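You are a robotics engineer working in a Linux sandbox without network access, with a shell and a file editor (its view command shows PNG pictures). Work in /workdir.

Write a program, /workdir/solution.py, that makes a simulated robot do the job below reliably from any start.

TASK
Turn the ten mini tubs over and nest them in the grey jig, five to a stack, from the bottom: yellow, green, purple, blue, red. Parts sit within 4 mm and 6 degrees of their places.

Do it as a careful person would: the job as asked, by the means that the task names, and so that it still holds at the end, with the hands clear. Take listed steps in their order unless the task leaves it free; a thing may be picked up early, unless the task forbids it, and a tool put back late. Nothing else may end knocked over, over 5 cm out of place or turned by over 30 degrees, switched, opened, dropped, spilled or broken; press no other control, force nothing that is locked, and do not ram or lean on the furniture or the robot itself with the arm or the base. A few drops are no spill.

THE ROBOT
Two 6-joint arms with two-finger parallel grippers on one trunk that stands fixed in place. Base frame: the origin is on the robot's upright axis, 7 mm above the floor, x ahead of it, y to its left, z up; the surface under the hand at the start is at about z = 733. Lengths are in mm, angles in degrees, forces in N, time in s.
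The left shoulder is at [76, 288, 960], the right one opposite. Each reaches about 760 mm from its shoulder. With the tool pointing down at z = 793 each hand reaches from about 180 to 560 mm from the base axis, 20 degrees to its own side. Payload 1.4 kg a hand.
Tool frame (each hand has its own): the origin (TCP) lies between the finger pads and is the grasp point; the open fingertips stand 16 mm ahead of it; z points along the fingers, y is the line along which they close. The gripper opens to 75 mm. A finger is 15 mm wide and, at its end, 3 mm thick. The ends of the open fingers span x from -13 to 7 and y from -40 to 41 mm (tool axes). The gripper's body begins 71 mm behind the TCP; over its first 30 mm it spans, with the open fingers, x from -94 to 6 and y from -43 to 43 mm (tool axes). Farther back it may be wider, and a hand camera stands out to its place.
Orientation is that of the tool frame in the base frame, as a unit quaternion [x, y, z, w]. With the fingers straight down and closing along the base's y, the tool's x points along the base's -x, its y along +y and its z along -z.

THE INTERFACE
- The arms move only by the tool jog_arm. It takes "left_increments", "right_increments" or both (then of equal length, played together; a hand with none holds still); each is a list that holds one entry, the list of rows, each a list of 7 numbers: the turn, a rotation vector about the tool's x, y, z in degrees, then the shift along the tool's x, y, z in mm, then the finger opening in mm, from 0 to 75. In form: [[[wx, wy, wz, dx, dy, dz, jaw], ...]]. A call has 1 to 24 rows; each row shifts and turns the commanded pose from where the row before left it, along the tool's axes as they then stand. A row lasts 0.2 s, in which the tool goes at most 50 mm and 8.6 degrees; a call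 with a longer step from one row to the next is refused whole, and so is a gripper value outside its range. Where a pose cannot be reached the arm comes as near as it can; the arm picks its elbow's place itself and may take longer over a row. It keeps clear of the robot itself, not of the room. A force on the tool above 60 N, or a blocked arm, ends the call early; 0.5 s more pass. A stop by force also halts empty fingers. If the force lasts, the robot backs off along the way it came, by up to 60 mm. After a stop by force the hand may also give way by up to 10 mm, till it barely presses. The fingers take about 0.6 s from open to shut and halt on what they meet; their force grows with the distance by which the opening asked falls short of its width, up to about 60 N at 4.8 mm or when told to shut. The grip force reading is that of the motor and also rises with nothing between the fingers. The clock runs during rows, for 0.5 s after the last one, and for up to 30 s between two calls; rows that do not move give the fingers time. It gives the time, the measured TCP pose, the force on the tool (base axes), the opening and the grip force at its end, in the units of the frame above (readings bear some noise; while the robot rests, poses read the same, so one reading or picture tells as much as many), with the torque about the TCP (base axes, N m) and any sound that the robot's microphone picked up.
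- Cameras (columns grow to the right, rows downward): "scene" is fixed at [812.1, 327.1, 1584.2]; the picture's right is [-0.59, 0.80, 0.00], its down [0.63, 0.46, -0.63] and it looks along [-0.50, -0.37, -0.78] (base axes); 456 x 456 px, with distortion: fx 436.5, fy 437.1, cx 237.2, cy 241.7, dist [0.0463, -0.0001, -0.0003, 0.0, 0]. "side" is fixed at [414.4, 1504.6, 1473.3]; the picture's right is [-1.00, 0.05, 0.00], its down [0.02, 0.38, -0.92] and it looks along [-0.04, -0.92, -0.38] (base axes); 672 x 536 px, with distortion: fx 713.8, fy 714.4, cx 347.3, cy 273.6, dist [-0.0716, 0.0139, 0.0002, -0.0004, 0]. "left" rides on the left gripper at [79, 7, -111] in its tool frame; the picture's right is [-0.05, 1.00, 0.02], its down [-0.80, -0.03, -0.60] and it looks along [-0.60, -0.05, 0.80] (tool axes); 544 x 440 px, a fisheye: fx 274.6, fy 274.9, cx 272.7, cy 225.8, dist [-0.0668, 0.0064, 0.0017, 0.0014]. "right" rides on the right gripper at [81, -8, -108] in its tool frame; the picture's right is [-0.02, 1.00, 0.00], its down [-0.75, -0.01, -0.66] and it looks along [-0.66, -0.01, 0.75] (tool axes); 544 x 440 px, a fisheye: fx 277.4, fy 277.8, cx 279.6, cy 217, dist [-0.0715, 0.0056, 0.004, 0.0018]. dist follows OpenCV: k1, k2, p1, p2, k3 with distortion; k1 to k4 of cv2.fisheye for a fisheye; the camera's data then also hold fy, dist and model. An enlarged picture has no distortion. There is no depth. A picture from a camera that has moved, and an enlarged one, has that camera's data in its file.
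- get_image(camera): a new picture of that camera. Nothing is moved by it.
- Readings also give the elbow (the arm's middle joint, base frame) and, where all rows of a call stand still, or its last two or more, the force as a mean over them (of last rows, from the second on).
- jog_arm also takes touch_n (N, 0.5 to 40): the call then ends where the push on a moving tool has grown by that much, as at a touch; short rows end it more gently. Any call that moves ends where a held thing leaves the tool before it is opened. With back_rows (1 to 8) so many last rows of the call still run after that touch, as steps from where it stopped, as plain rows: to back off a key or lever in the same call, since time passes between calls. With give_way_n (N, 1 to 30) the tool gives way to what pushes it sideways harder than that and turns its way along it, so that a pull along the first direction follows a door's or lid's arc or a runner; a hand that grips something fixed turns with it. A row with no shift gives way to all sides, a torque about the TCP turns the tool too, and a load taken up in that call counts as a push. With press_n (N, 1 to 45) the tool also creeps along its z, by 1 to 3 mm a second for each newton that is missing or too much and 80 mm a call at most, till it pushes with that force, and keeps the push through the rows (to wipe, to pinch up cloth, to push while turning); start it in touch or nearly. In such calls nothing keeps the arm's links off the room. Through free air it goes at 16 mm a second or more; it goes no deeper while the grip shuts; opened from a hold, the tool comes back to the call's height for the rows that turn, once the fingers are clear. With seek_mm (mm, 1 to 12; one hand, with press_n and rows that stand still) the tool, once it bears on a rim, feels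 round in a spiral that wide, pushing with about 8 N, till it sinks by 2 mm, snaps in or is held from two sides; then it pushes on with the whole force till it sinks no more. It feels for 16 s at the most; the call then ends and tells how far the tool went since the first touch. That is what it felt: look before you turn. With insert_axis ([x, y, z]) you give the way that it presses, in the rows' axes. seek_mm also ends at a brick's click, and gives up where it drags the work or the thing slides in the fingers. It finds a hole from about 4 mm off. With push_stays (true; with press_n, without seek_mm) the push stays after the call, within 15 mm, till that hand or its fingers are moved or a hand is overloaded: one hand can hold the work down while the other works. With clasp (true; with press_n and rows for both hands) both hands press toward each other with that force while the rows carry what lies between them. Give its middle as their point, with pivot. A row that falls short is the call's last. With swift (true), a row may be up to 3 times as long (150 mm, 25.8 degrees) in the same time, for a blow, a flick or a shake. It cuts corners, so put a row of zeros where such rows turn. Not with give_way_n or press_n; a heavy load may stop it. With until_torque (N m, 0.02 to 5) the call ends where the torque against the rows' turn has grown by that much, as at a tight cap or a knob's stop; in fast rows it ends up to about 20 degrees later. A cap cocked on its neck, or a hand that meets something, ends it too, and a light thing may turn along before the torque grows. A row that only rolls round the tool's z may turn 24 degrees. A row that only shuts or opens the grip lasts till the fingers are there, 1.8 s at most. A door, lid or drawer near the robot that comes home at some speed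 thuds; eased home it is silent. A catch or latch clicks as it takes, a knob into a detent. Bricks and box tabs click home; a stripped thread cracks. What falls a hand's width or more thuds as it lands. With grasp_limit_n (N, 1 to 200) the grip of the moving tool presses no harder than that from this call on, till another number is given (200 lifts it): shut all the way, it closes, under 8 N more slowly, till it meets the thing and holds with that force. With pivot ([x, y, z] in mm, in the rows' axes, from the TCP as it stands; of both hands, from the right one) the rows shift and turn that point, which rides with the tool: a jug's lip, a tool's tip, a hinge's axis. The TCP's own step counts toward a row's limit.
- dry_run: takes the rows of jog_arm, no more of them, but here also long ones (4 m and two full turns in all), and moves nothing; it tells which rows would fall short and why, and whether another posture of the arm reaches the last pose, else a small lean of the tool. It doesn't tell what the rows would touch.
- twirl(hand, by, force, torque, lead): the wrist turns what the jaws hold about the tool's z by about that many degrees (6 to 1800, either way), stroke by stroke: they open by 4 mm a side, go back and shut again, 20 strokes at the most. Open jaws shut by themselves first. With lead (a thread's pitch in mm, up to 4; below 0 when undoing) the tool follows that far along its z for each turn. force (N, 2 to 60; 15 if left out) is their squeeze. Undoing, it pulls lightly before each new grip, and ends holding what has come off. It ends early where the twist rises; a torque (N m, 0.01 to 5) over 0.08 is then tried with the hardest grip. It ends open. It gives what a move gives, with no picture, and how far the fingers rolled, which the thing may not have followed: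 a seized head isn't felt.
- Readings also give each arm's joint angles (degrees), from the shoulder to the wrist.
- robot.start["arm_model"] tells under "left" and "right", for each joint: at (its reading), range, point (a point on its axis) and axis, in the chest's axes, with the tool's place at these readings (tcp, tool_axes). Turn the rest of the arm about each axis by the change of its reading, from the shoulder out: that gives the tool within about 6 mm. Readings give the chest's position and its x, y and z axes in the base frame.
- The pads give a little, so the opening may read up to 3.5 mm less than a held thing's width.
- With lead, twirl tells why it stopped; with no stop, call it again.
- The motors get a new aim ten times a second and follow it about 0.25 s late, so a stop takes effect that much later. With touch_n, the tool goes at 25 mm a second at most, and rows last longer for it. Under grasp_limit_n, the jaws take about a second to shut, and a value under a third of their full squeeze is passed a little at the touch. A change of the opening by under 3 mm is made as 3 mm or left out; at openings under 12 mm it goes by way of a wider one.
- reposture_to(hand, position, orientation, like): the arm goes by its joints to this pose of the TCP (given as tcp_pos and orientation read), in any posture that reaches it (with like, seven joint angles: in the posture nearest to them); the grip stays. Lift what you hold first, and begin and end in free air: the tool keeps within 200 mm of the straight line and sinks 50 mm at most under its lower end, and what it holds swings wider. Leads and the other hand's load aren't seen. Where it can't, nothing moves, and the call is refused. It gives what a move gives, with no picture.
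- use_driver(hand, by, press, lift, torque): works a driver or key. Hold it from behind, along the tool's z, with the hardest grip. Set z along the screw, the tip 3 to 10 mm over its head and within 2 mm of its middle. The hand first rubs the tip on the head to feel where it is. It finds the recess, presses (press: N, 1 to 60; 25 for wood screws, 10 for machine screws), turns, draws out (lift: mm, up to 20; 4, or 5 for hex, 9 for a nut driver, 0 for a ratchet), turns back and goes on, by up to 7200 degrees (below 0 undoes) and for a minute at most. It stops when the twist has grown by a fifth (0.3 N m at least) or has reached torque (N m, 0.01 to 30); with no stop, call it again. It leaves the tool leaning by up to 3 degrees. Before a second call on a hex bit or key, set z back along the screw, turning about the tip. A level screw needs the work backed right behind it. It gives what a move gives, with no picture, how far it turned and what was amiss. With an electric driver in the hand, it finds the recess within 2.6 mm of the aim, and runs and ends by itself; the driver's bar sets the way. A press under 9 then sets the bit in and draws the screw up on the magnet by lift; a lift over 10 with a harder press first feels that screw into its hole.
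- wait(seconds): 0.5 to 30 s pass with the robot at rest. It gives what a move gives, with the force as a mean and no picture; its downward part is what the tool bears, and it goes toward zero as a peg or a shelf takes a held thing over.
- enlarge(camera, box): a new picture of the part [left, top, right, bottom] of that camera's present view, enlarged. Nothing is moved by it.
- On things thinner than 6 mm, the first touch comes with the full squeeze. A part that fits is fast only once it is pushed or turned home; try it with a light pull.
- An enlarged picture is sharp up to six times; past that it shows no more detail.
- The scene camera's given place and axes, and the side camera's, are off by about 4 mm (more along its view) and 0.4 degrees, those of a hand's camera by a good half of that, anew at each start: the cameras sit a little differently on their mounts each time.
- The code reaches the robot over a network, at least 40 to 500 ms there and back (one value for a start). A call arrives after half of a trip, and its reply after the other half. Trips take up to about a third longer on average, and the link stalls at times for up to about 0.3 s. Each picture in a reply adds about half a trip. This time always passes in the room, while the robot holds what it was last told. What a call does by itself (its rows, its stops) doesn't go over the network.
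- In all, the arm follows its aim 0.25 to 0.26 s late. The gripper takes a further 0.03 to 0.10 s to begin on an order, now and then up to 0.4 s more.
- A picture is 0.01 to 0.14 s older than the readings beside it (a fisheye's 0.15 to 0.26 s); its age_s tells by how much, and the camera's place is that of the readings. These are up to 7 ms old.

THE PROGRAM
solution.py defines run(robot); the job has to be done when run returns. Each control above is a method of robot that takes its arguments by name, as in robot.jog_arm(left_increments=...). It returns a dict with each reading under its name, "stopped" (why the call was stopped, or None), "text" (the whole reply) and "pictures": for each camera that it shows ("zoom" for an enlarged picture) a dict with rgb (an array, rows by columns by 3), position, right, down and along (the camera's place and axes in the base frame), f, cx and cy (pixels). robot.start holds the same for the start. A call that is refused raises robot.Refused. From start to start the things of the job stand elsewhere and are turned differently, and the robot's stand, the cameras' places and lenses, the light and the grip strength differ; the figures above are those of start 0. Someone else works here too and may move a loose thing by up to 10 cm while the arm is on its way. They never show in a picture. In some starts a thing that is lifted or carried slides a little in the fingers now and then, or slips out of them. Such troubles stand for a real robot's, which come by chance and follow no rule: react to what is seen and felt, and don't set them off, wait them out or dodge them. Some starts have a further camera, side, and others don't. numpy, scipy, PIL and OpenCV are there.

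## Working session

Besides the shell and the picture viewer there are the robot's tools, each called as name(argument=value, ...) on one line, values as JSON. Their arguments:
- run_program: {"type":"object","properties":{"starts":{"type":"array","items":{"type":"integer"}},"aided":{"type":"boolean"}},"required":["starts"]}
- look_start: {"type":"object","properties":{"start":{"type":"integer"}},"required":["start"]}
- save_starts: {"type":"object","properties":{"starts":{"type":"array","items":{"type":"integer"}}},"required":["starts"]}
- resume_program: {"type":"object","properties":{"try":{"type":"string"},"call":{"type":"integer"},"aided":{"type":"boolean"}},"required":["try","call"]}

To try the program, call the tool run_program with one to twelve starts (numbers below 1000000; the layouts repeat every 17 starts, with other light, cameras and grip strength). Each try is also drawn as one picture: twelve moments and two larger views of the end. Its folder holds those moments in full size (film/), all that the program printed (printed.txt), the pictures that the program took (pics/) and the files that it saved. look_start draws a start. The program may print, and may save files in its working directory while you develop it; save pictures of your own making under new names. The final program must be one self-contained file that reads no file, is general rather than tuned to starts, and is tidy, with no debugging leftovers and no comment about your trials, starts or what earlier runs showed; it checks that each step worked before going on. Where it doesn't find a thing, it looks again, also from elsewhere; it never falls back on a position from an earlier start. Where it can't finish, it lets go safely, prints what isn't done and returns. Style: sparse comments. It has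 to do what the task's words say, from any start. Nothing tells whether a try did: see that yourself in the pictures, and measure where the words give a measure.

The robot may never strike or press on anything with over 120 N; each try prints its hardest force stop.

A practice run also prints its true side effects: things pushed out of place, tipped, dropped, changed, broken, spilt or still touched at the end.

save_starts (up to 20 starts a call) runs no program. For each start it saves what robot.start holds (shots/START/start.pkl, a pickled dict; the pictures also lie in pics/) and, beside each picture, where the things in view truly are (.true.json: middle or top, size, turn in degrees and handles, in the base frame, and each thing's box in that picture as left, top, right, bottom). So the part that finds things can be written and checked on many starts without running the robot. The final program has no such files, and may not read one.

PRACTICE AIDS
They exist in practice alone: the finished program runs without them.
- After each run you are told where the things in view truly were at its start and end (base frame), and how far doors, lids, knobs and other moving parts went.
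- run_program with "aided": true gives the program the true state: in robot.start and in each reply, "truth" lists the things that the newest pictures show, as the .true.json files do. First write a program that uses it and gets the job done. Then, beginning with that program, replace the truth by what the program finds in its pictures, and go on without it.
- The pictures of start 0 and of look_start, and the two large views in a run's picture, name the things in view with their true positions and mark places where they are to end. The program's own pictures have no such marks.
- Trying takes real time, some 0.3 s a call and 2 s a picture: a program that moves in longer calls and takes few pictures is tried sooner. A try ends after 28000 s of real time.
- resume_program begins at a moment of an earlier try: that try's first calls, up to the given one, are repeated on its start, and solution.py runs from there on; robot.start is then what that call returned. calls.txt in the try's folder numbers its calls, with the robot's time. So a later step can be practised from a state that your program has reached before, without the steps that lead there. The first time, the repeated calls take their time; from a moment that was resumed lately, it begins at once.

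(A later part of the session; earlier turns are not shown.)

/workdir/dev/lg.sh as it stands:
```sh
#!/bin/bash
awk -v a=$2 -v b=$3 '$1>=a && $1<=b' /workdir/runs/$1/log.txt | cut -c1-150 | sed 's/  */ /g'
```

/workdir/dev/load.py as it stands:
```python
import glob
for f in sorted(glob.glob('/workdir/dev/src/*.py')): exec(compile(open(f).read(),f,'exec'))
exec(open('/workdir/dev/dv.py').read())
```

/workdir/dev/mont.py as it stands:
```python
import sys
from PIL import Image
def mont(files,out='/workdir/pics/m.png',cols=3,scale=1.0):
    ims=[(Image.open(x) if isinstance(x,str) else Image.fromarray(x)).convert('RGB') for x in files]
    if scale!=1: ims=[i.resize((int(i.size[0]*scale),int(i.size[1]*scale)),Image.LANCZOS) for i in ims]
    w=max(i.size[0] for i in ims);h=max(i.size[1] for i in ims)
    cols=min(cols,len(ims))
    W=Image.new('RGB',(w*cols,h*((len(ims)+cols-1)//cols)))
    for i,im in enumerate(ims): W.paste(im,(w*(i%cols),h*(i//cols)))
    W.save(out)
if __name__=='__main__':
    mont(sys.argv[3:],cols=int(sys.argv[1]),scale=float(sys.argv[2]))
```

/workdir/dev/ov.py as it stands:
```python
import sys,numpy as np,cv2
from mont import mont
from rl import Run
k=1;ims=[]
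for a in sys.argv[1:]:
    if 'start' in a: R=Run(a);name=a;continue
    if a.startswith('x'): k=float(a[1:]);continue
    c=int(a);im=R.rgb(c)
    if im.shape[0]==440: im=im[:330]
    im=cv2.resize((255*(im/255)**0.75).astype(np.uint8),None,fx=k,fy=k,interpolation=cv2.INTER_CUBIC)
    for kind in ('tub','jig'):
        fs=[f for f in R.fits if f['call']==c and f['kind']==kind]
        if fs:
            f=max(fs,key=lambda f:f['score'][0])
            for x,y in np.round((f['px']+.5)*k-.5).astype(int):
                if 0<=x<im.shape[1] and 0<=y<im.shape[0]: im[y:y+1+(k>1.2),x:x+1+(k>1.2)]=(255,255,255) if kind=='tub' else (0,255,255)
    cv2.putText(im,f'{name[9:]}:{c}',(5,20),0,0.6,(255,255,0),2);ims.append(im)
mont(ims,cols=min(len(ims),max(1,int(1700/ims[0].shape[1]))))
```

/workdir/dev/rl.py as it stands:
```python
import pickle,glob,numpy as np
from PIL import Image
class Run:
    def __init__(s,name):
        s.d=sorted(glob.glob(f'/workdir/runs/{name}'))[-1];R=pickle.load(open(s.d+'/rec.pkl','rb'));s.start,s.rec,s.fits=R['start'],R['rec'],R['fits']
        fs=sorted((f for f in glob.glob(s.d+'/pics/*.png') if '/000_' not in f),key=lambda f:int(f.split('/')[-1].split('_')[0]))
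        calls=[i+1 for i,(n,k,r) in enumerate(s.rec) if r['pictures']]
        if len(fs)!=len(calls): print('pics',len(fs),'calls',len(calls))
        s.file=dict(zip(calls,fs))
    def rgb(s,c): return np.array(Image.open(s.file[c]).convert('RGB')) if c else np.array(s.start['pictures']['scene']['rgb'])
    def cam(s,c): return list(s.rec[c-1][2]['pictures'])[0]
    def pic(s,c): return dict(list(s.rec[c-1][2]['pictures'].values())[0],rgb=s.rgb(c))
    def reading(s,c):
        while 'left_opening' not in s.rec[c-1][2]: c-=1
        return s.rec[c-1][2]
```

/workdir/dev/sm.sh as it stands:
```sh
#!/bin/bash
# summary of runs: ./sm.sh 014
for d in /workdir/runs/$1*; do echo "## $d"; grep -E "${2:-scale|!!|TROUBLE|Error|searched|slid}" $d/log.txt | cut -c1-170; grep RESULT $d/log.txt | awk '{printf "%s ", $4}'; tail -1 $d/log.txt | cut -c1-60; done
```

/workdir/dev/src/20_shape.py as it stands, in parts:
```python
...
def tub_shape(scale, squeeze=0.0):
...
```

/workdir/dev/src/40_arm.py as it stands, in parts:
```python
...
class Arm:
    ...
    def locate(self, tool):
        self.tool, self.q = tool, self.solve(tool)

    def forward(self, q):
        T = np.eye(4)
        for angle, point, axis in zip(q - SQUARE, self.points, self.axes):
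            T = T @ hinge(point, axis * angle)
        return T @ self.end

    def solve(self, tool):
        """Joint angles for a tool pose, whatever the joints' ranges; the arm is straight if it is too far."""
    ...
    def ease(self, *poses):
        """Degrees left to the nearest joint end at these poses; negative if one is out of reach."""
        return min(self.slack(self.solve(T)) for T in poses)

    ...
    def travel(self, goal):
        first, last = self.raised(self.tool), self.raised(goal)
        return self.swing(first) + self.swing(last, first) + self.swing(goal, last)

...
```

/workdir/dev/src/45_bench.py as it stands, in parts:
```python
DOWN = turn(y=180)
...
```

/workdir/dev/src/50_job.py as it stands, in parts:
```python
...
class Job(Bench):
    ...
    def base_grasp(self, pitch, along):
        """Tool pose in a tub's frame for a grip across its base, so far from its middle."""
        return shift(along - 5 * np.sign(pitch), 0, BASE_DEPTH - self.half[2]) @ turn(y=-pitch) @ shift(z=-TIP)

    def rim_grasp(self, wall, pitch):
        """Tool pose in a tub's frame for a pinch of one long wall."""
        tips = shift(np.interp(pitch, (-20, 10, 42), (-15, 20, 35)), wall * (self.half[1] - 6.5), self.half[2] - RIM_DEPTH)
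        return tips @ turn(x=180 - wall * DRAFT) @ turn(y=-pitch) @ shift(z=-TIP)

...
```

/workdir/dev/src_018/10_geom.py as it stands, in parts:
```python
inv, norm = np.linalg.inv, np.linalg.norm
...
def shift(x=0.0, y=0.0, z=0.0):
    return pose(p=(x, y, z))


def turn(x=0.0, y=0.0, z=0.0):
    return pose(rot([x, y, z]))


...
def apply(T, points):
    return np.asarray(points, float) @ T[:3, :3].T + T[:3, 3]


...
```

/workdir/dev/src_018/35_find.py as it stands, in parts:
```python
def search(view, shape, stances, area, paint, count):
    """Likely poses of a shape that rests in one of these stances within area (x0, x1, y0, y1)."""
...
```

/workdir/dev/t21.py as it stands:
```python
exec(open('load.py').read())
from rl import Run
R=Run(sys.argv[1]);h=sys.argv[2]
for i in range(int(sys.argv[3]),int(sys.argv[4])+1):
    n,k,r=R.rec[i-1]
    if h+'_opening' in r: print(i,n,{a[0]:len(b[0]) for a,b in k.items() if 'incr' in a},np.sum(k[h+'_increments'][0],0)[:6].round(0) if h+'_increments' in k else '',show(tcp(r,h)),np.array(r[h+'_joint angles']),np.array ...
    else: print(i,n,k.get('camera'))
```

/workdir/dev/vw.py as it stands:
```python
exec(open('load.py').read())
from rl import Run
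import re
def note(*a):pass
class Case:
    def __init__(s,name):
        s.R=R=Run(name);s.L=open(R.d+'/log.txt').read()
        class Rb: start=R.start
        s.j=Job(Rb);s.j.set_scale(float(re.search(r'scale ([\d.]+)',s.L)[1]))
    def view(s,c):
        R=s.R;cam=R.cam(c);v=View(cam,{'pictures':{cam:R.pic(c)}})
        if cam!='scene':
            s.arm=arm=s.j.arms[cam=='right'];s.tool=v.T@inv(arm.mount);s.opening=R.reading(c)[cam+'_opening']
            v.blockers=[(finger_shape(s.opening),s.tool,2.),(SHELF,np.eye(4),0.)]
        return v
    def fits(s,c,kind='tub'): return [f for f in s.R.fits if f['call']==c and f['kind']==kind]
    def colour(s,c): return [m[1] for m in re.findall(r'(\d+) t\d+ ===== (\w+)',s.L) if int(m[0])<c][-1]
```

```bash
cd /workdir/dev && cat > st3.py <<'EOF'
import re,glob,sys,numpy as np,collections
np.set_printoptions(precision=2,suppress=True,linewidth=200)
num=lambda s:[float(x) for x in re.findall(r'-?[\d.]+',s)]
D=collections.defaultdict(list)
for r in sys.argv[1:]:
  for f in glob.glob(f'/workdir/runs/{r}_*/log.txt'):
    key=None
    for l in open(f):
        if 'e-0' in l: continue
        m=re.search(r'pocket (\w+) (.*)',l)
        if m: v=num(m[2]);key='inner' if v[0]*v[3]>0 else 'outer'
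        if '=====' in l: key=None
        if key:
            for w in ('RESULT','fit see_load tub','fit offset jig','fit place tub','fit place jig'):
                m=re.search(w+' (.*)',l)
                if m: D[w,key].append(num(m[1]))
for k in sorted(D):
    A=np.array(D[k]);print(k,len(A),'mean',A.mean(0),'sd',A.std(0))
EOF
python3 st3.py 018 019; ./lg.sh 019_start13 118 165 | grep -v "offset jig"
```

```text
('RESULT', 'inner') 2 mean [ 3.5  -0.85 -0.2  -0.3  -0.3  -0.05  0.25] sd [0.5  0.35 1.4  1.3  0.1  0.25 0.25]
('RESULT', 'outer') 107 mean [ 1.81  0.38 -0.02  0.69 -0.05 -0.19  0.14] sd [1.38 0.79 1.22 1.36 1.17 0.48 0.45]
('fit offset jig', 'inner') 14 mean [ 0.46  0.62  0.6  -0.07  0.84 -0.81  0.02  0.09  0.08] sd [0.03 0.04 0.08 2.76 1.51 2.6  0.3  0.28 0.28]
('fit offset jig', 'outer') 570 mean [ 0.52  0.68  0.65 -0.1   0.05  0.22  0.01 -0.03 -0.02] sd [0.04 0.04 0.07 2.39 3.12 2.69 0.66 0.58 0.49]
('fit place jig', 'inner') 4 mean [ 0.51  0.68  0.49  0.33 -1.05  0.55 -0.08 -0.03 -0.17] sd [0.01 0.04 0.08 0.96 0.97 0.56 0.08 0.04 0.18]
('fit place jig', 'outer') 222 mean [ 0.51  0.67  0.63  0.93 -0.02  0.39 -0.01  0.01  0.  ] sd [0.03 0.04 0.08 1.62 1.54 1.16 0.56 0.24 0.15]
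('fit place tub', 'inner') 2 mean [ 0.65  0.79  0.83 -0.85 -0.2  -0.3  -0.3  -0.05  0.25] sd [0.01 0.02 0.02 0.35 1.4  1.3  0.1  0.25 0.25]
('fit place tub', 'outer') 107 mean [ 0.59  0.73  0.85  0.38 -0.02  0.69 -0.05 -0.19  0.14] sd [0.05 0.05 0.04 0.78 1.22 1.36 1.17 0.48 0.45]
('fit see_load tub', 'inner') 5 mean [ 0.61  0.8   0.65  1.36 -0.88  1.38 -0.52  0.12  0.56] sd [0.04 0.02 0.   3.34 0.85 2.76 0.53 0.21 0.88]
('fit see_load tub', 'outer') 306 mean [ 0.51  0.72  0.63  0.28  0.08  0.21 -0.01  0.12  0.02] sd [0.06 0.05 0.03 1.54 1.54 1.27 1.52 0.46 0.81]
118 t268 meeting [0.1 -0.3 0.7 0.2 -1.1 0.0] 4.834
122 t281 fit hand_over tub 0.541 0.767 1 [42.4 -20.5 1.8][0.6 -3.7 9.1]
124 t284 fit take tub 0.553 0.696 0.883 [-3.9 -7.3 1.6][-0.8 1.0 0.5]
124 t284 outside [3.2 -6.0 -2.2][1.0 1.1 0.3]
126 t290 gripped 6 70.4
127 t290 fit take tub 0.493 0.642 0.593 [-0.1 1.4 2.6][2.7 0.2 -2.7]
127 t290 taken [0.6 1.8 1.7][2.7 0.1 -2.9]
130 t299 pocket right -1 0.322 [27.4 43.5 21.0][161.6 0.2 -27.9]
132 t304 fit see_load tub 0.418 0.694 0.611 [-1.1 -0.3 -1.6][-1.9 -0.3 2.8]
132 t304 fit see_load tub 0.43 0.7 0.614 [-1.4 -1.2 -2.2][-2.2 -0.5 3.3]
132 t304 over seat [2.4 4.7 90.5][-1.4 -0.8 2.6]
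135 t309 fit see_load tub 0.453 0.744 0.614 [-0.1 -0.9 -0.4][-0.4 -0.2 0.6]
135 t309 over seat [-2.5 -2.8 51.0][-0.4 0.1 0.8]
139 t317 fit place jig 0.499 0.649 0.652 [4.7 -0.7 2.8][0.8 -0.4 -0.1]
139 t317 fit place jig 0.508 0.653 0.662 [0.1 -0.0 0.0][-0.0 -0.0 -0.0]
139 t317 fit place tub 0.53 0.695 0.807 [0.9 -0.5 7.8][-10.9 -0.7 -0.3]
139 t317 RESULT 1 [0.9 -0.5 7.8][-10.9 -0.7 -0.3]
139 t317 TROUBLE a green tub did not sink into its seat
142 t323 ===== green
142 t323 plan right -9.828 [30.2 42.9 24.6][164.6 -3.3 -29.0] None tub [429.1 40.5 790.2][-2.3 16.2 -170.3]
144 t326 fit approach tub 0.492 0.632 0.973 [-17.7 -24.9 11.1][-5.2 4.7 0.8]
144 t326 fit deliver jig 0.458 0.604 0.585 [20.8 26.9 22.7][5.2 -4.4 0.2]
144 t326 fit deliver jig 0.493 0.618 0.651 [0.1 -0.0 -0.1][-0.1 -0.1 -0.0]
144 t326 RESULT 1 [0.3 -0.1 7.0][-11.0 -0.4 -0.5]
146 t330 fit take tub 0.47 0.657 0.878 [5.4 2.0 3.9][-1.1 0.2 0.5]
146 t330 outside [-1.1 0.9 7.0][1.6 0.3 0.3]
148 t339 gripped 8.9 70.4
149 t339 fit take tub 0.403 0.675 0.642 [5.0 0.1 3.0][-2.7 0.4 -0.6]
149 t339 fit take tub 0.409 0.675 0.635 [5.1 0.2 3.1][-2.7 0.4 -0.6]
149 t339 taken [1.9 0.7 4.4][-2.6 1.0 -0.9]
150 t341 pocket right -1 0.259 [27.2 41.7 22.5][167.3 -1.6 -27.9]
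152 t344 fit see_load tub 0.414 0.605 0.652 [-0.0 -0.9 -0.9][-0.0 -0.4 0.6]
152 t344 fit see_load tub 0.416 0.604 0.652 [-0.0 -0.9 -0.9][-0.0 -0.4 0.7]
152 t344 over seat [5.1 7.2 84.6][-0.4 -1.4 1.2]
155 t350 fit see_load tub 0.414 0.65 0.658 [-0.1 -0.3 -0.4][-0.1 -0.3 0.2]
155 t350 fit see_load tub 0.415 0.654 0.656 [-0.1 -0.2 -0.3][-0.1 -0.2 0.0]
155 t350 over seat [-1.5 -3.3 50.6][0.8 -0.5 0.3]
159 t360 fit place jig 0.535 0.683 0.612 [4.0 -1.0 2.8][-0.3 0.2 -0.1]
159 t360 fit place jig 0.543 0.686 0.622 [0.0 -0.0 0.0][-0.0 -0.0 -0.0]
159 t360 fit place tub 0.568 0.705 0.838 [-0.5 -1.3 -0.0][-0.2 -0.2 0.1]
159 t360 RESULT 1 [-0.5 -1.3 -0.0][-0.2 -0.2 0.1]
159 t360 ===== purple
159 t360 plan right -18.18 [0.5 0.0 -23.0][0.0 -20.0 0.0] None tub [489.5 -75.8 767.1][-2.1 179.1 -0.4]
161 t364 fit approach tub 0.748 0.884 1 [-19.8 18.1 -3.9][-4.3 -3.5 1.1]
163 t367 fit take tub 0.0934 0.247 1 [2.0 -7.5 2.8][3.0 0.4 -0.6]
163 t367 fit take tub 0.112 0.305 0.83 [7.2 -9.0 7.6][3.1 -0.3 -0.6]
163 t367 TROUBLE a purple tub is not where it was expected
```

```bash
cd /workdir/dev && ./lg.sh 019_start10 348 430 | grep -v "fit align\|fit best"; python3 t21.py 019_start10 right 348 357 | cut -c1-200; python3 - <<'EOF'
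from rl import Run
R=Run('019_start10');print([(c,R.cam(c)) for c in R.file if c>346])
EOF
```

```text
348 t757 meeting [-0.4 -0.5 1.4 1.1 -1.5 0.2] -0.568
348 t757 TROUBLE a pose is out of the right hand's reach
350 t760 put down 17.27 [231.8 66.4 764.8][-3.6 179.7 -3.1] -15.03
354 t773 ===== red
359 t780 skew left [-7.5 0.9 -8.8][1.3 -2.7 6.7]
359 t780 skew right [-34.5 -9.6 -21.8][-4.2 -0.2 1.1]
359 t780 red 0.421 [375.5 -208.0 784.0][60.0 56.4 75.7] TAKEN
359 t780 red 0.31 [379.7 -312.2 775.9][65.0 61.9 73.7] rejected
359 t780 plan right -1.557 [4.6 41.0 47.8][63.1 85.9 -77.2] [-75.0 2.3 -0.0] tub [375.5 -208.0 784.0][60.0 56.4 75.7]
362 t792 fit approach tub 0.259 0.438 1 [1.4 14.0 25.1][0.3 11.1 -8.3]
362 t792 searched 0.405 [346.7 -66.4 790.2][-55.1 65.8 78.1]
362 t792 plan right 3.62 [-65.0 17.2 48.1][45.3 84.3 21.5] [-3.8 -74.9 -0.0] tub [346.7 -66.4 790.2][-55.1 65.8 78.1]
364 t796 fit approach tub 0.211 0.336 0.843 [-6.5 3.1 -26.1][4.8 0.1 -0.0]
364 t796 searched 0.525 [397.7 -113.9 779.2][84.3 -3.5 -4.7]
364 t796 plan right 77.38 [3.5 -43.6 51.5][-79.0 -67.9 -45.1] [6.9 74.7 -0.0] tub [397.7 -113.9 779.2][-4.9 -117.9 130.2]
366 t801 fit approach tub 0.232 0.358 1 [-7.8 -1.6 20.2][0.7 11.5 -5.9]
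366 t801 searched 0.297 [496.0 -92.4 776.2][62.5 35.6 55.0]
366 t801 TROUBLE a red tub is not where it was seen
368 t805 ===== red
373 t812 skew left [-10.6 1.0 -8.7][0.5 -2.5 6.5]
373 t812 skew right [-34.6 -12.9 -16.5][-4.6 -0.1 1.1]
373 t812 red 0.44 [449.1 -188.0 776.0][50.5 46.6 80.6] TAKEN
373 t812 red 0.385 [362.3 -678.0 788.7][5.9 81.5 2.0] rejected
373 t812 plan right 6.004 [6.1 36.8 47.1][95.8 57.7 -41.0] [-75.0 2.7 -0.0] tub [449.1 -188.0 776.0][50.5 46.6 80.6]
376 t824 fit approach tub 0.135 0.217 1 [10.9 -2.0 29.3][-0.6 -2.5 0.1]
376 t824 searched 0.436 [420.3 -78.6 790.5][4.4 81.0 -2.7]
376 t824 plan left 10.96 [65.0 -7.9 44.5][-85.8 -24.8 91.2] [-74.7 6.1 -0.0] tub [420.3 -78.6 790.5][115.3 -6.2 134.9]
379 t833 fit approach tub 0.299 0.39 1 [11.4 17.9 11.7][5.6 2.1 -1.9]
379 t833 searched 0.476 [384.0 -71.2 783.5][-6.8 108.0 133.3]
379 t833 plan right 61.74 [-40.3 42.1 46.5][87.8 25.9 -36.3] [-2.3 -75.0 -0.0] tub [384.0 -71.2 783.5][-6.8 108.0 133.3]
382 t843 fit approach tub 0.41 0.546 0.548 [31.4 14.6 14.3][-2.0 -6.7 -2.7]
382 t843 searched 0.453 [365.4 -61.6 784.9][-54.8 63.4 71.1]
382 t843 plan right 12.17 [-64.6 5.3 48.4][40.2 87.4 24.5] [-8.5 -74.5 -0.0] tub [365.4 -61.6 784.9][-54.8 63.4 71.1]
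384 t846 fit approach tub 0.239 0.337 0.872 [-21.8 2.6 -11.4][6.4 4.1 -0.2]
384 t846 searched 0.481 [402.1 -119.1 785.5][80.1 -2.4 -5.0]
384 t846 TROUBLE a red tub is not where it was seen
387 t852 ===== red
392 t859 skew left [-11.8 5.0 -15.8][2.3 -3.5 5.4]
392 t859 skew right [-47.7 -11.1 -23.0][-3.8 -2.0 -0.7]
392 t859 red 0.325 [843.3 -621.8 795.6][60.5 54.5 -82.5] rejected
397 t873 skew left [-8.2 1.1 -4.6][0.2 -2.4 7.1]
397 t873 red 0.438 [152.1 -625.2 777.8][120.5 -124.6 5.7] TAKEN
397 t873 red 0.404 [239.1 -244.9 781.9][56.6 57.8 75.0] rejected
397 t873 plan right -9.353 [-6.2 -18.2 -40.2][-9.7 -4.5 158.1] [75.2 27.4 0.0] tub [152.1 -625.2 777.8][120.5 -124.6 5.7]
400 t889 fit approach tub 0.15 0.248 0.939 [24.8 12.7 19.4][4.7 5.0 -9.3]
400 t889 searched 0.274 [148.4 -694.9 773.5][62.6 -44.9 -66.1]
400 t889 TROUBLE a red tub is not where it was seen
402 t893 ===== red
407 t900 skew left [-7.3 1.2 -8.4][1.3 -2.8 6.7]
407 t900 skew right [-35.9 -11.4 -20.6][-4.2 -0.3 1.4]
407 t900 red 0.43 [360.3 -209.0 773.2][56.9 52.7 78.8] TAKEN
407 t900 red 0.303 [860.1 -418.5 772.7][72.9 -3.1 -5.5] rejected
407 t900 plan right 0.826 [10.2 39.8 43.0][52.3 77.9 -81.3] [-75.0 1.8 -0.0] tub [360.3 -209.0 773.2][56.9 52.7 78.8]
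410 t912 fit approach tub 0.102 0.222 0.886 [-2.7 -4.7 12.4][-0.6 8.3 -5.8]
410 t912 searched 0.291 [485.6 -195.2 767.5][-141.9 104.3 -3.4]
410 t912 TROUBLE a red tub is not where it was seen
412 t916 ===== red
414 t922 !! jog_arm ['heard: thud']
417 t922 skew left [-10.3 1.0 -8.6][0.6 -2.4 6.4]
417 t922 skew right [-31.6 -9.2 -16.5][-4.1 -0.3 0.6]
417 t922 red 0.661 [356.4 -222.2 797.8][66.6 49.6 -89.2] TAKEN
417 t922 red 0.352 [347.6 -299.4 770.3][121.8 -131.5 -0.8] rejected
417 t922 plan right -5.224 [-62.1 -2.2 51.4][-106.8 59.5 -66.0] [20.9 72.0 -0.0] tub [356.4 -222.2 797.8][66.6 49.6 -89.2]
420 t931 fit approach tub 0.507 0.628 1 [1.3 -14.7 -37.5][-2.1 -0.3 -3.0]
424 t944 TROUBLE a red tub could not be gripped where it lay
348 jog_arm {'r': 6} [  0.  -2.   0.  10.  -3. -72.] [ 252.  -390.1  848.2] [  -5.4 -165.9   -1.5] [-19.4  17.6   0.  120.2  56.   93.2 -15.4] [-1.  0. -2.] 66.8
349 jog_arm {'l': 3}  [ 252.  -390.1  848.2] [  -5.4 -165.9   -1.5] [-19.4  17.6   0.  120.2  56.   93.2 -15.4] [ 0. -0. -3.] 66.8
350 jog_arm {'r': 3} [0. 0. 0. 0. 0. 0.] [ 252.  -390.1  848.2] [  -5.4 -165.9   -1.5] [-19.4  17.6   0.  120.2  56.   93.2 -15.4] [ 0.  0. -2.] 66.8
351 jog_arm {'r': 21} [  4.  -5.  -5.  52. 460.   8.] [227.6  65.6 863.5] [   2.2 -171.9    3.8] [57.9 44.1  0.  72.2 70.2 84.6 56.1] [ 0. -1.  2.] 65.1
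352 jog_arm {'r': 15} [-1.  2.  0. -5.  6. 92.] [224.2  66.9 797.1] [   1.4 -171.5    3.6] [58.2 49.   0.  79.2 58.3 84.1 56.9] [ 3. -0. 13.] 65.1
353 jog_arm {'r': 3} [0. 0. 0. 0. 0. 0.] [222.3  65.6 772.6] [   1.5 -171.1    3.9] [58.3 51.7  0.  80.6 54.8 83.9 56.9] [1. 1. 3.] 74.9
354 jog_arm {'r': 10} [ -2.  -1.  -0.   9.   9. -98.] [222.9  69.4 836.2] [   1.2 -171.     4.3] [58.4 46.7  0.  74.2 66.3 83.9 57.2] [ 0. -1. -3.] 74.9
355 jog_arm {'r': 18} [   0.  -20.   -0.  -42. -318. -198.] [ 288.9 -237.3 1035. ] [  0.5 167.9   1.2] [14.3 -7.9  0.  98.4 77.6 92.2 14.3] [3. 2. 1.] 74.9
356 jog_arm {'l': 10}  [ 288.9 -237.3 1035. ] [  0.5 167.9   1.2] [14.3 -7.9  0.  98.4 77.6 92.2 14.3] [1. 1. 2.] 74.9
357 get_image scene
[(347, 'right'), (357, 'scene'), (358, 'left'), (359, 'right'), (362, 'right'), (364, 'right'), (366, 'right'), (371, 'scene'), (372, 'left'), (373, 'right'), (376, 'right'), (379, 'left'), (382, 'right'), (384, 'right'), (390, 'scene'), (391, 'left'), (392, 'right'), (395, 'scene'), (396, 'left'), (397, 'right'), (400, 'right'), (405, 'scene'), (406, 'left'), (407, 'right'), (410, 'right'), (415, 'scene'), (416, 'left'), (417, 'right'), (420, 'right')]
```

```bash
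cd /workdir/dev && python3 ov.py 019_start10 357 358 359 364 407 415 417 420 x1
```

```text
(no output)
```

View /workdir/pics/m.png

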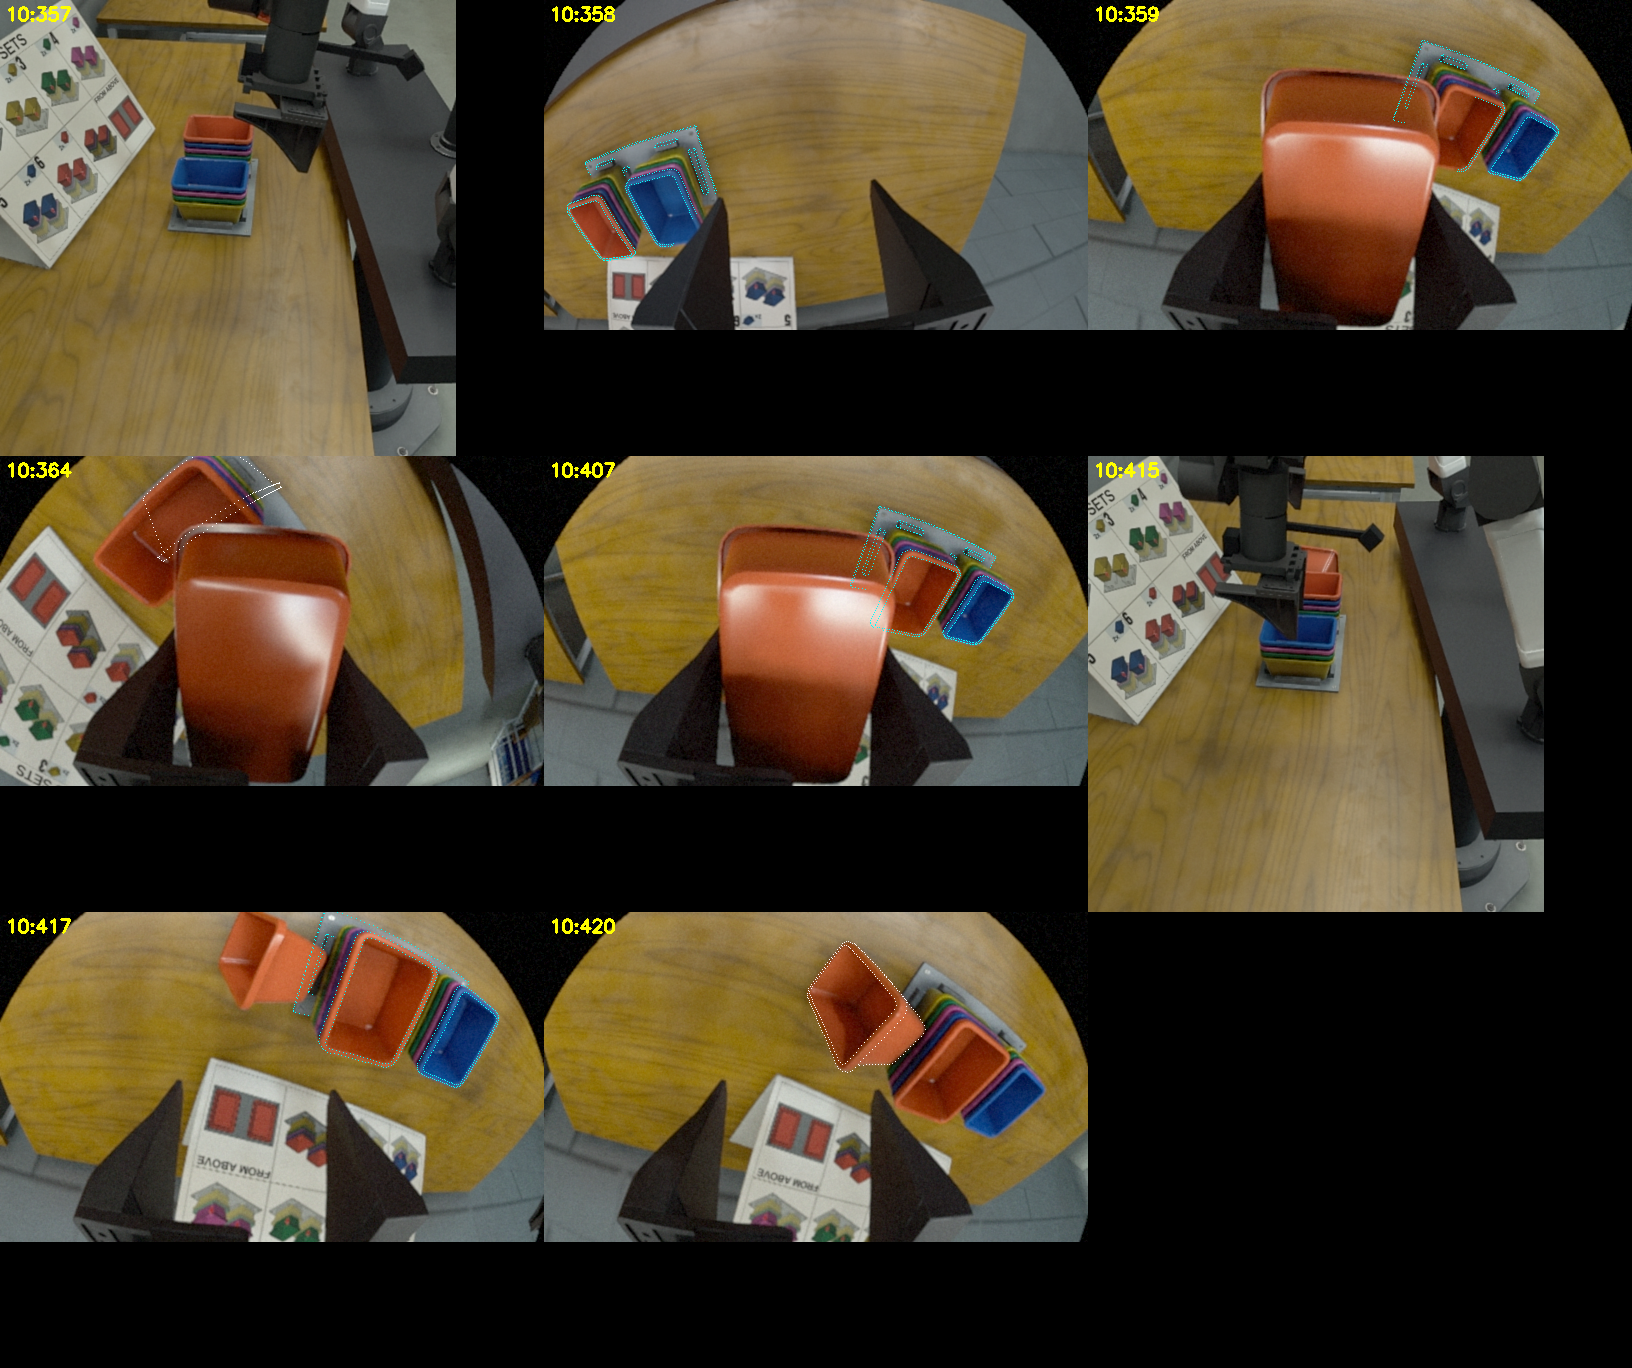

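```bash
cd /workdir/dev && cat > st4.py <<'EOF'
import glob,pickle,sys,numpy as np
for r in sys.argv[1:]:
  for d in sorted(glob.glob(f'/workdir/runs/{r}_*')):
    try: R=pickle.load(open(d+'/rec.pkl','rb'))['rec']
    except Exception: continue
    out=[]
    for h in ('left','right'):
        jaw=75;seq=[]
        for i,(n,k,r_) in enumerate(R):
            if n!='jog_arm': continue
            if h+'_increments' in k: jaw=k[h+'_increments'][0][-1][6]
            if jaw==0 and r_[h+'_opening']>30: seq.append((i+1,r_[h+'_opening']))
            elif seq:
                out.append((seq[0][0],f"{seq[0][1]:.0f}{seq[-1][1]-seq[0][1]:+.1f}"));seq=[]
    print(d.split('/')[-1],' '.join(s for _,s in sorted(out)))
EOF
python3 st4.py 018 019; ./sm.sh 019 slid | grep -v RESULT | cut -c1-70
cat > t29.py <<'EOF'
from vw import *
C=Case('019_start25');j=C.j;giver,taker=j.arms[1],j.arms[0]
def meet(give,take,z0,w=1,hover=72,back=35):
    def place(u):
        x, y, z, yaw, tilt, roll = np.array([420, 0, z0, 0, -86, 0]) + u * [50, 50, 25, 15, 10, 20]
        return shift(x, y * giver.side, z) @ turn(z=yaw * giver.side) @ turn(y=roll) @ turn(x=tilt * giver.side) @ DOWN
    def eases(u):
        T=place(u)
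        return giver.ease(T @ give, T @ shift(z=-back) @ give), taker.ease(T@take,*(T @ shift(z=hover) @ turn(x=error) @ take for error in (-8, 8)))
    def cost(u): return w*u@u-min(*eases(u),20)
    u=np.zeros(6)
    for _ in range(2): u=minimize(cost,u,method='Nelder-Mead',options=dict(initial_simplex=u+np.eye(7,6),maxfev=300)).x
    T=place(u)
    return u,eases(u),giver.solve(T@give),taker.solve(T@take),T
for gp in (-20,-10,0,10,20,34,42):
  for tp in (10,20,42):
        G=j.base_grasp(gp,0);K=j.rim_grasp(1,tp)
        u,e,qg,qt,T=meet(G,K,990)
        giver.locate(shift(350,-250,850)@turn(y=-gp)@DOWN)
        p=[giver.forward(q) for q in giver.travel(T@G)[16:]]
        low=min(apply(x@inv(G),j.tub_shape.points)[:,2].min() for x in p)
        taker.locate(T@K);p=[taker.forward(q) for q in taker.travel(shift(450,60,900)@turn(z=180)@K)[:32]]
        low2=min(apply(x@inv(K),j.tub_shape.points)[:,2].min() for x in p)
        print(gp,tp,u.round(1),np.round(e),qg.round(),qt.round(),round(low),round(low2))
EOF
python3 t29.py
```

```text
018_start0 61-2.3 63-0.4 62-3.2 60-1.7 63+0.0 60-0.8 63-0.4 60-2.8 62-1.9 62-3.0
018_start14 56-1.5 57-1.1 57-1.8 56-0.8 57-0.8 61-0.4 56-2.6 57-2.6 56-2.2 58-2.6 55-3.7 56-1.8 57-2.3
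018_start2 60-2.0 62-2.9 63-2.3 60-2.0 62-2.4 60-1.9 62-1.6 60-1.0 61-2.1 61-1.6
018_start3 68+0.0 67+0.0 67+0.0 66+0.0 66+0.0 65+0.0 67+0.0 67+0.0 66+0.0 67+0.0
019_start10 69+0.0 68+0.0 69+0.0 69+0.0 68+0.0 67+0.0 69+0.0 68+0.0 68+0.0 69-3.5
019_start11 66-0.1 67+0.0 67+0.0 64-0.3 66-0.2 64-0.1 66+0.0 65+0.0 64+0.0 68-0.1
019_start13 68+0.0 69-0.1 69+0.0 67+0.0 70-0.1
019_start15 68+0.0 68+0.0 67+0.0 68+0.0 65+0.0 66+0.0 67+0.0 68+0.0 67+0.0 68+0.0
019_start18 69+0.0 68+0.0 68+0.0 66+0.0 68+0.0 66+0.0 67+0.0 67+0.0 67+0.0 68+0.0
019_start22 68+0.0 71+0.0 69+0.0 68+0.0 69+0.0 67+0.0 68+0.0 68-0.2 67+0.0 69-0.2
019_start25 58+0.3 63+0.0 64+0.3 59+0.0 63+0.4 59+0.7 63-0.6
019_start26 61+0.0 62+0.4 62+0.4 60-1.1 59+0.0 62-0.4 62+0.3 63-0.4 62+0.0 61+0.8
## /workdir/runs/019_start10
0 0 1 1 2 2 3 3 4 424 t944 TROUBLE a red tub could not be gripped wher
## /workdir/runs/019_start11
## /workdir/runs/019_start13
0 0 1 1 1 1 206 t453 TROUBLE a pose is out of the right hand's reach
## /workdir/runs/019_start15
 68 t175 slid [-2.8 2.8 -1.1][-0.7 0.8 0.9]
## /workdir/runs/019_start18
 37 t111 slid [-1.8 -3.0 -2.2][-1.7 -0.4 1.5]
108 t274 slid [-1.1 3.4 -0.8][2.1 0.1 -2.5]
0 0 1 1 2 2 3 3 4 426 t1033 TROUBLE a red tub was not found
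## /workdir/runs/019_start22
## /workdir/runs/019_start25
 30 t92 slid [-4.1 0.7 -3.8][0.7 -0.6 -1.3]
0 0 1 1 2 2 243 t540 TROUBLE a pose is out of the right hand's reach
## /workdir/runs/019_start26Traceback (most recent call last):
  File "/workdir/dev/t29.py", line 22, in <module>
    taker.locate(T@K);p=[taker.forward(q) for q in taker.travel(shift(450,60,900)@turn(z=180)@K)[:32]]
                                                   ~~~~~~~~~~~~^^^^^^^^^^^^^^^^^^^^^^^^^^^^^^^^^
  File "/workdir/dev/src/40_arm.py", line 93, in travel
    return self.swing(first) + self.swing(last, first) + self.swing(goal, last)
                                                         ~~~~~~~~~~^^^^^^^^^^^^
  File "/workdir/dev/src/40_arm.py", line 82, in swing
    return list(np.linspace(self.q if start is None else self.solve(start), self.inverse(goal), 16))
                                                                            ~~~~~~~~~~~~^^^^^^
  File "/workdir/dev/src/40_arm.py", line 63, in inverse
    raise Trouble(f"a pose is out of the {self.name} hand's reach")
vw.Trouble: a pose is out of the left hand's reach
```

```bash
cd /workdir/dev && sed -i 's/shift(450,60,900)@turn(z=180)@K/shift(450,60,860)@turn(z=180)@K/; s/for tp in (10,20,42)/for tp in (20,27,42)/' t29.py && python3 t29.py; grep -h "pocket" ../runs/019_*/log.txt | awk '{print $NF}' | tr -d ']' | sort -n | awk '{printf "%.0f ", $1}'
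```

```text
-20 20 [-0.3 -0.1  0.2  0.9  0.  -0.5] [6. 6.] [ 17.  28. 107. -13.  13.  51.] [ 16.  13. 128. -39.  24.  67.] 843 854
-20 27 [-0.4 -0.1  0.3  1.1  0.2 -0.2] [8. 8.] [ 18.  26. 114. -25.  16.  65.] [ 15.  11. 132. -41.  26.  74.] 837 849
-20 42 [-0.2 -0.3  0.2  1.7 -0.3  0.3] [15. 15.] [ 19.  32. 123. -67.  24.  98.] [ 15.   4. 128. -18.  34.  67.] 815 850
-10 20 [-0.2  0.   0.1  0.8 -0.5  0.2] [10. 10.] [ 16.  34. 122. -72.  19.  99.] [ 18.  12. 116.  -6.  29.  61.] 824 862
-10 27 [-0.6 -0.1 -0.   0.9  0.  -0.2] [13. 13.] [ 18.  23. 125. -45.  22.  74.] [ 17.   6. 138. -43.  33.  73.] 833 851
-10 42 [-0.5 -0.4 -0.1  1.2  0.   0. ] [20. 20.] [ 20.  25. 127. -53.  29.  83.] [ 16.  -0. 145. -45.  40.  77.] 826 848
0 20 [-0.5  0.1  0.1  0.5 -0.5  0.1] [14. 14.] [ 17.  28. 129. -69.  24.  94.] [ 19.   5. 127. -17.  35.  67.] 838 866
0 27 [-0.6  0.   0.   0.7 -0.3 -0. ] [18. 18.] [ 17.  25. 133. -67.  28.  88.] [ 20.   1. 136. -30.  39.  70.] 835 860
0 42 [-0.1 -0.3  0.   0.7  0.1  0. ] [20. 20.] [ 19.  27. 123. -50.  29.  82.] [ 19.  -1. 145. -46.  52.  79.] 843 854
10 20 [-0.7  0.1  0.   0.1 -0.  -0.1] [20. 20.] [ 17.  21. 132. -56.  30.  81.] [ 21.   3. 139. -40.  40.  75.] 854 861
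10 27 [-0.  -0.1  0.   0.2  0.1  0. ] [20. 20.] [ 17.  25. 124. -50.  30.  81.] [ 19.   5. 137. -42.  45.  79.] 858 855
10 42 [ 0.1  0.   0.   0.2 -0.1  0.1] [20. 20.] [ 16.  27. 123. -53.  29.  84.] [ 26.  -2. 144. -43.  65.  81.] 857 861
20 20 [0. 0. 0. 0. 0. 0.] [28. 21.] [ 18.  23. 130. -57.  38.  84.] [ 19.   8. 132. -37.  40.  77.] 867 858
20 27 [0. 0. 0. 0. 0. 0.] [28. 22.] [ 18.  23. 130. -57.  38.  84.] [ 21.   4. 138. -42.  49.  79.] 867 857
20 42 [ 0.1  0.   0.   0.2 -0.1  0.1] [28. 20.] [ 18.  23. 131. -58.  40.  87.] [ 26.  -3. 143. -41.  66.  81.] 866 862
34 20 [0. 0. 0. 0. 0. 0.] [22. 21.] [ 22.  18. 140. -64.  56.  86.] [ 19.   8. 132. -37.  40.  77.] 878 858
34 27 [0. 0. 0. 0. 0. 0.] [22. 22.] [ 22.  18. 140. -64.  56.  86.] [ 21.   4. 138. -42.  49.  79.] 878 857
34 42 [ 0.1  0.   0.   0.2 -0.1  0.1] [23. 20.] [ 22.  17. 140. -62.  59.  88.] [ 26.  -3. 143. -41.  66.  81.] 878 863
42 20 [ 0. -0.  0. -0.  0.  0.] [20. 21.] [ 25.  15. 144. -65.  67.  86.] [ 19.   8. 132. -37.  40.  77.] 886 858
42 27 [ 0. -0.  0. -0.  0.  0.] [20. 21.] [ 25.  15. 144. -65.  67.  86.] [ 21.   4. 138. -42.  49.  79.] 886 857
42 42 [ 0.1  0.   0.   0.2 -0.1  0.1] [21. 20.] [ 26.  15. 144. -64.  70.  88.] [ 26.  -3. 143. -41.  66.  81.] 886 863
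-50 -49 -40 -40 -40 -40 -39 -39 -38 -30 -30 -30 -30 -29 -29 -29 -29 -29 -29 -29 -29 -29 -29 -29 -29 -29 -29 -29 -28 -28 -28 -28 -28 -28 -27 -26 -15 15 28 28 28 28 28 29 29 29 29 29 29 29 29 29 29 29 29 29 29 29 29 30 30 30 30 30 30 30 30 30 30 
```

```bash
cd /workdir/dev && grep -hE "TAKEN|rejected" ../runs/01[6-9]_*/log.txt | awk '$1<7 {print $NF, $4}' | sort -k1,1 -k2n | awk '{a[$1]=a[$1]" "$2} END {for(k in a) print k, a[k]}' | cut -c1-700; grep -hE "TAKEN|rejected" ../runs/01[6-9]_*/log.txt | awk '$1>7 {print $NF, $3":"$4}' | sort -k1,1 -k2n | awk '{a[$1]=a[$1]" "$2} END {for(k in a) print k, a[k]}'; ./lg.sh 019_start22 38 52;  ./lg.sh 019_start11 5 22 | grep -v "best\|align"; ./lg.sh 019_start15 72 86; ./lg.sh 019_start25 78 92
```

```text
TAKEN  0.542 0.579 0.59 0.595 0.614 0.619 0.632 0.652 0.669 0.67 0.686 0.686 0.687 0.703 0.714 0.716 0.717 0.721 0.723 0.737 0.74 0.765 0.769 0.778 0.789 0.8 0.811 0.812 0.814 0.815 0.816 0.82 0.82 0.826 0.828 0.83 0.834 0.835 0.835 0.842 0.85 0.851 0.856 0.857 0.861 0.861 0.861 0.865 0.87 0.87 0.874 0.875 0.878 0.878 0.882 0.884 0.884 0.892 0.894 0.896 0.897 0.899 0.9 0.9 0.9 0.902 0.903 0.905 0.906 0.906 0.917 0.921 0.926 0.926 0.929 0.93 0.936 0.936 0.937 0.938 0.941 0.941 0.941 0.943 0.945 0.946 0.951 0.953 0.955 0.955 0.955 0.956 0.956 0.957 0.958 0.958 0.959 0.96 0.96 0.962 0.962 0.963 0.963 0.964 0.964 0.967 0.968 0.969 0.969 0.97 0.97 0.971 0.971 0.972 0.975 0.978 0.978 0.983 0.991 0
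rejected  0.22 0.222 0.252 0.254 0.277 0.323 0.323 0.349 0.375 0.389 0.393 0.399 0.399 0.42 0.426 0.429 0.448 0.473 0.479 0.488
TAKEN  blue:0.635 blue:0.728 green:0.519 green:0.524 green:0.527 green:0.571 green:0.582 green:0.582 green:0.672 green:0.688 green:0.711 green:0.718 green:0.744 green:0.748 green:0.752 green:0.782 green:0.787 green:0.796 green:0.812 green:0.862 green:0.876 green:0.884 green:0.926 purple:0.724 purple:0.934 red:0.367 red:0.421 red:0.43 red:0.438 red:0.44 red:0.661 red:0.667 red:0.697 red:0.75 red:0.81 red:0.914 red:1.046 yellow:0.422 yellow:0.529 yellow:0.555 yellow:0.556 yellow:0.558 yellow:0.575 yellow:0.575 yellow:0.576 yellow:0.579 yellow:0.587 yellow:0.59 yellow:0.606 yellow:0.608 yellow:0.614 yellow:0.617 yellow:0.62 yellow:0.689 yellow:0.72 yellow:0.729 yellow:0.734 yellow:0.747 yellow:0.765 yellow:0.768 yellow:0.768 yellow:0.777 yellow:0.789 yellow:0.794 yellow:0.812 yellow:0.839 yellow:0.843 yellow:0.855 yellow:0.862 yellow:0.863 yellow:0.864 yellow:0.866 yellow:0.866 yellow:0.869 yellow:0.872 yellow:0.88 yellow:0.885 yellow:0.886 yellow:0.886 yellow:0.896 yellow:0.905 yellow:0.905 yellow:0.911 yellow:0.915 yellow:0.918 yellow:0.922
rejected  blue:0.349 green:0.236 green:0.254 green:0.262 green:0.295 purple:0.341 red:0.231 red:0.233 red:0.249 red:0.257 red:0.257 red:0.272 red:0.273 red:0.275 red:0.276 red:0.283 red:0.303 red:0.31 red:0.325 red:0.339 red:0.352 red:0.385 red:0.404 yellow:0.299 yellow:0.302 yellow:0.367 yellow:0.379 yellow:0.393 yellow:0.396 yellow:0.399 yellow:0.41 yellow:0.411 yellow:0.435 yellow:0.448 yellow:0.482 yellow:0.497
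 39 t100 fit place jig 0.494 0.643 0.699 [5.9 -3.9 -1.5][0.2 0.2 -0.0]
 39 t100 fit place jig 0.505 0.642 0.699 [0.1 0.0 -0.1][0.0 -0.0 -0.0]
 39 t100 fit place tub 0.522 0.649 0.929 [1.0 -0.2 1.7][0.7 -0.3 0.2]
 39 t100 RESULT 0 [1.0 -0.2 1.7][0.7 -0.3 0.2]
 39 t100 ===== yellow
 39 t100 plan right -22.38 [3.9 0.0 -21.3][0.0 -34.0 0.0] None tub [636.7 -265.9 764.7][6.5 177.8 -4.9]
 41 t105 fit approach tub 0.405 0.617 1 [-16.2 2.3 -18.0][0.4 -2.9 0.2]
 41 t105 searched 0.405 [652.4 -263.8 783.2][6.6 174.8 -5.6]
 43 t109 fit take tub 0.379 0.607 1 [3.1 6.1 -1.8][0.0 2.5 -0.2]
 43 t109 fit take tub 0.385 0.608 1 [3.1 6.1 -1.8][0.0 2.6 -0.2]
 43 t109 outside [0.9 -6.2 1.8][0.0 -2.4 0.3]
 45 t111 fit take tub 0.374 0.572 1 [1.8 -0.6 1.1][-0.7 -1.1 -0.4]
 45 t111 fit take tub 0.376 0.572 1 [1.8 -0.6 1.1][-0.7 -1.1 -0.4]
 45 t111 outside [-4.3 1.7 0.6][0.9 1.0 -0.0]
 47 t116 gripped 70.6 70.65
 48 t116 fit take tub 0.397 0.633 1 [1.7 1.0 -1.5][-0.3 -0.7 0.0]
 48 t116 fit take tub 0.397 0.653 1 [2.1 1.2 -2.0][0.1 -0.0 0.0]
 48 t116 taken [-0.3 -0.7 -3.9][-0.4 -0.7 0.1]
 49 t118 meeting [0.2 0.3 1.2 0.5 -1.5 -0.1] 15.47
 5 t6 scale 1.005 jig 0.477 [488.6 -67.1 741.4][-0.0 0.0 -10.4]
 5 t6 skew left [5.7 0.3 6.5][-0.1 -1.1 -0.5]
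 5 t6 skew right [-1.7 7.2 2.5][3.4 -0.1 -2.8]
 5 t6 yellow 0.835 [556.5 151.9 765.3][177.9 -11.7 0.1] TAKEN
 5 t6 yellow 0.703 [529.2 -422.8 763.0][178.7 -20.2 1.3] TAKEN
 5 t6 yellow 0.277 [492.4 492.6 757.2][177.3 -29.9 0.5] rejected
 5 t6 green 0.969 [421.1 324.3 765.8][-178.6 20.3 -0.7] TAKEN
 5 t6 green 0.936 [304.4 -111.6 762.3][124.7 -128.4 0.3] TAKEN
 5 t6 purple 1.011 [376.1 196.2 770.1][178.8 -10.3 -0.9] TAKEN
 5 t6 purple 0.896 [555.4 -287.6 768.2][-168.9 61.7 -1.2] TAKEN
 5 t6 blue 1.04 [374.3 -260.7 764.2][171.4 -51.2 -0.5] TAKEN
 5 t6 blue 0.941 [587.0 258.7 756.7][177.5 -25.3 -0.4] TAKEN
 5 t6 red 0.97 [341.0 -443.7 764.9][15.2 -178.9 1.3] TAKEN
 5 t6 red 0.93 [326.7 46.9 765.9][96.3 -151.7 1.0] TAKEN
 5 t6 ===== yellow
 5 t6 plan left -20.6 [-0.5 0.0 -21.2][31.3 -0.0 177.3] None tub [556.5 151.9 765.3][177.9 -11.7 0.1]
 8 t42 fit approach tub 0.436 0.832 0.803 [-3.5 8.1 -4.0][2.6 0.4 -0.2]
 10 t44 fit take tub 0.0126 0.0977 1 [7.3 -0.1 -6.0][0.5 -0.9 -0.2]
 10 t44 fit take tub 0.12 0.391 0.713 [-15.2 -18.9 -10.1][4.8 1.4 -2.0]
 10 t44 TROUBLE a yellow tub is not where it was expected
 13 t50 ===== yellow
 18 t56 skew left [5.1 1.6 5.3][0.2 -0.9 -0.0]
 18 t56 skew right [0.1 7.3 -2.0][2.9 -0.8 -3.0]
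 18 t56 yellow 0.866 [505.2 114.2 768.7][-179.6 10.2 -0.9] TAKEN
 18 t56 yellow 0.435 [381.3 -30.7 772.2][64.8 52.8 67.2] rejected
 18 t56 plan left -19.9 [-0.5 0.0 -21.2][31.3 -0.0 177.3] None tub [505.2 114.2 768.7][-179.6 10.2 -0.9]
 21 t79 fit approach tub 0.703 0.782 0.779 [-0.8 5.7 0.1][1.4 -0.8 -0.9]
 74 t190 fit approach tub 0.588 0.795 1 [7.3 -4.5 -0.6][-0.9 -1.0 1.4]
 76 t194 fit take tub 0.0642 0.129 0.928 [-3.3 -2.6 3.7][2.4 -0.6 -1.3]
 76 t194 fit take tub 0.375 0.487 0.931 [0.7 17.3 -0.4][-0.2 6.6 2.0]
 76 t194 TROUBLE a green tub is not where it was expected
 79 t200 ===== green
 84 t207 fit align jig 0.526 0.69 0.845 [-6.4 -1.9 3.4][0.2 0.6 -0.4]
 84 t207 fit align jig 0.527 0.689 0.845 [-0.0 -0.0 -0.0][-0.0 0.0 0.0]
 84 t207 skew left [9.5 -11.0 -11.3][0.0 0.3 -2.0]
 84 t207 fit align jig 0.472 0.653 0.822 [-0.4 -0.2 4.4][0.2 -0.2 -0.3]
 84 t207 fit align jig 0.472 0.651 0.822 [0.0 0.0 -0.1][-0.0 0.0 -0.0]
 84 t207 skew right [8.1 -8.3 -5.8][-0.8 -0.1 -2.1]
 84 t207 green 0.926 [400.6 -95.2 760.1][-151.6 96.2 0.4] TAKEN
 84 t207 plan right -13.16 [-0.5 0.0 -21.9][31.3 -0.0 177.3] None tub [400.6 -95.2 760.1][-151.6 96.2 0.4]
 80 t190 fit approach tub 0.603 0.832 1 [-7.9 17.4 -6.1][-1.3 1.5 -1.0]
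 82 t193 fit take tub 0.206 0.369 1 [-2.6 10.4 -0.0][-0.3 -0.2 -1.8]
 82 t193 fit take tub 0.233 0.416 1 [-16.1 10.6 0.4][-0.6 -10.4 -3.1]
 82 t193 TROUBLE a green tub is not where it was expected
 85 t199 ===== green
 90 t207 fit align jig 0.55 0.712 0.996 [-7.2 -4.3 -0.3][0.1 -0.3 -0.2]
 90 t207 fit align jig 0.552 0.712 0.996 [-0.0 0.1 0.2][0.0 -0.0 0.0]
 90 t207 skew left [-7.6 12.4 21.7][3.3 3.3 -5.8]
 90 t207 fit align jig 0.504 0.663 1 [-1.6 -0.0 -1.3][0.0 -0.3 -0.3]
 90 t207 fit align jig 0.503 0.662 1 [-0.0 -0.0 0.0][-0.0 -0.0 0.0]
 90 t207 skew right [-7.6 0.6 7.9][-1.7 -1.2 0.4]
 90 t207 green 0.862 [327.8 -37.7 763.0][110.7 -141.1 0.9] TAKEN
 90 t207 plan right -6.011 [0.5 0.0 -20.0][0.0 -20.0 0.0] None tub [327.8 -37.7 763.0][110.7 -141.1 0.9]
```

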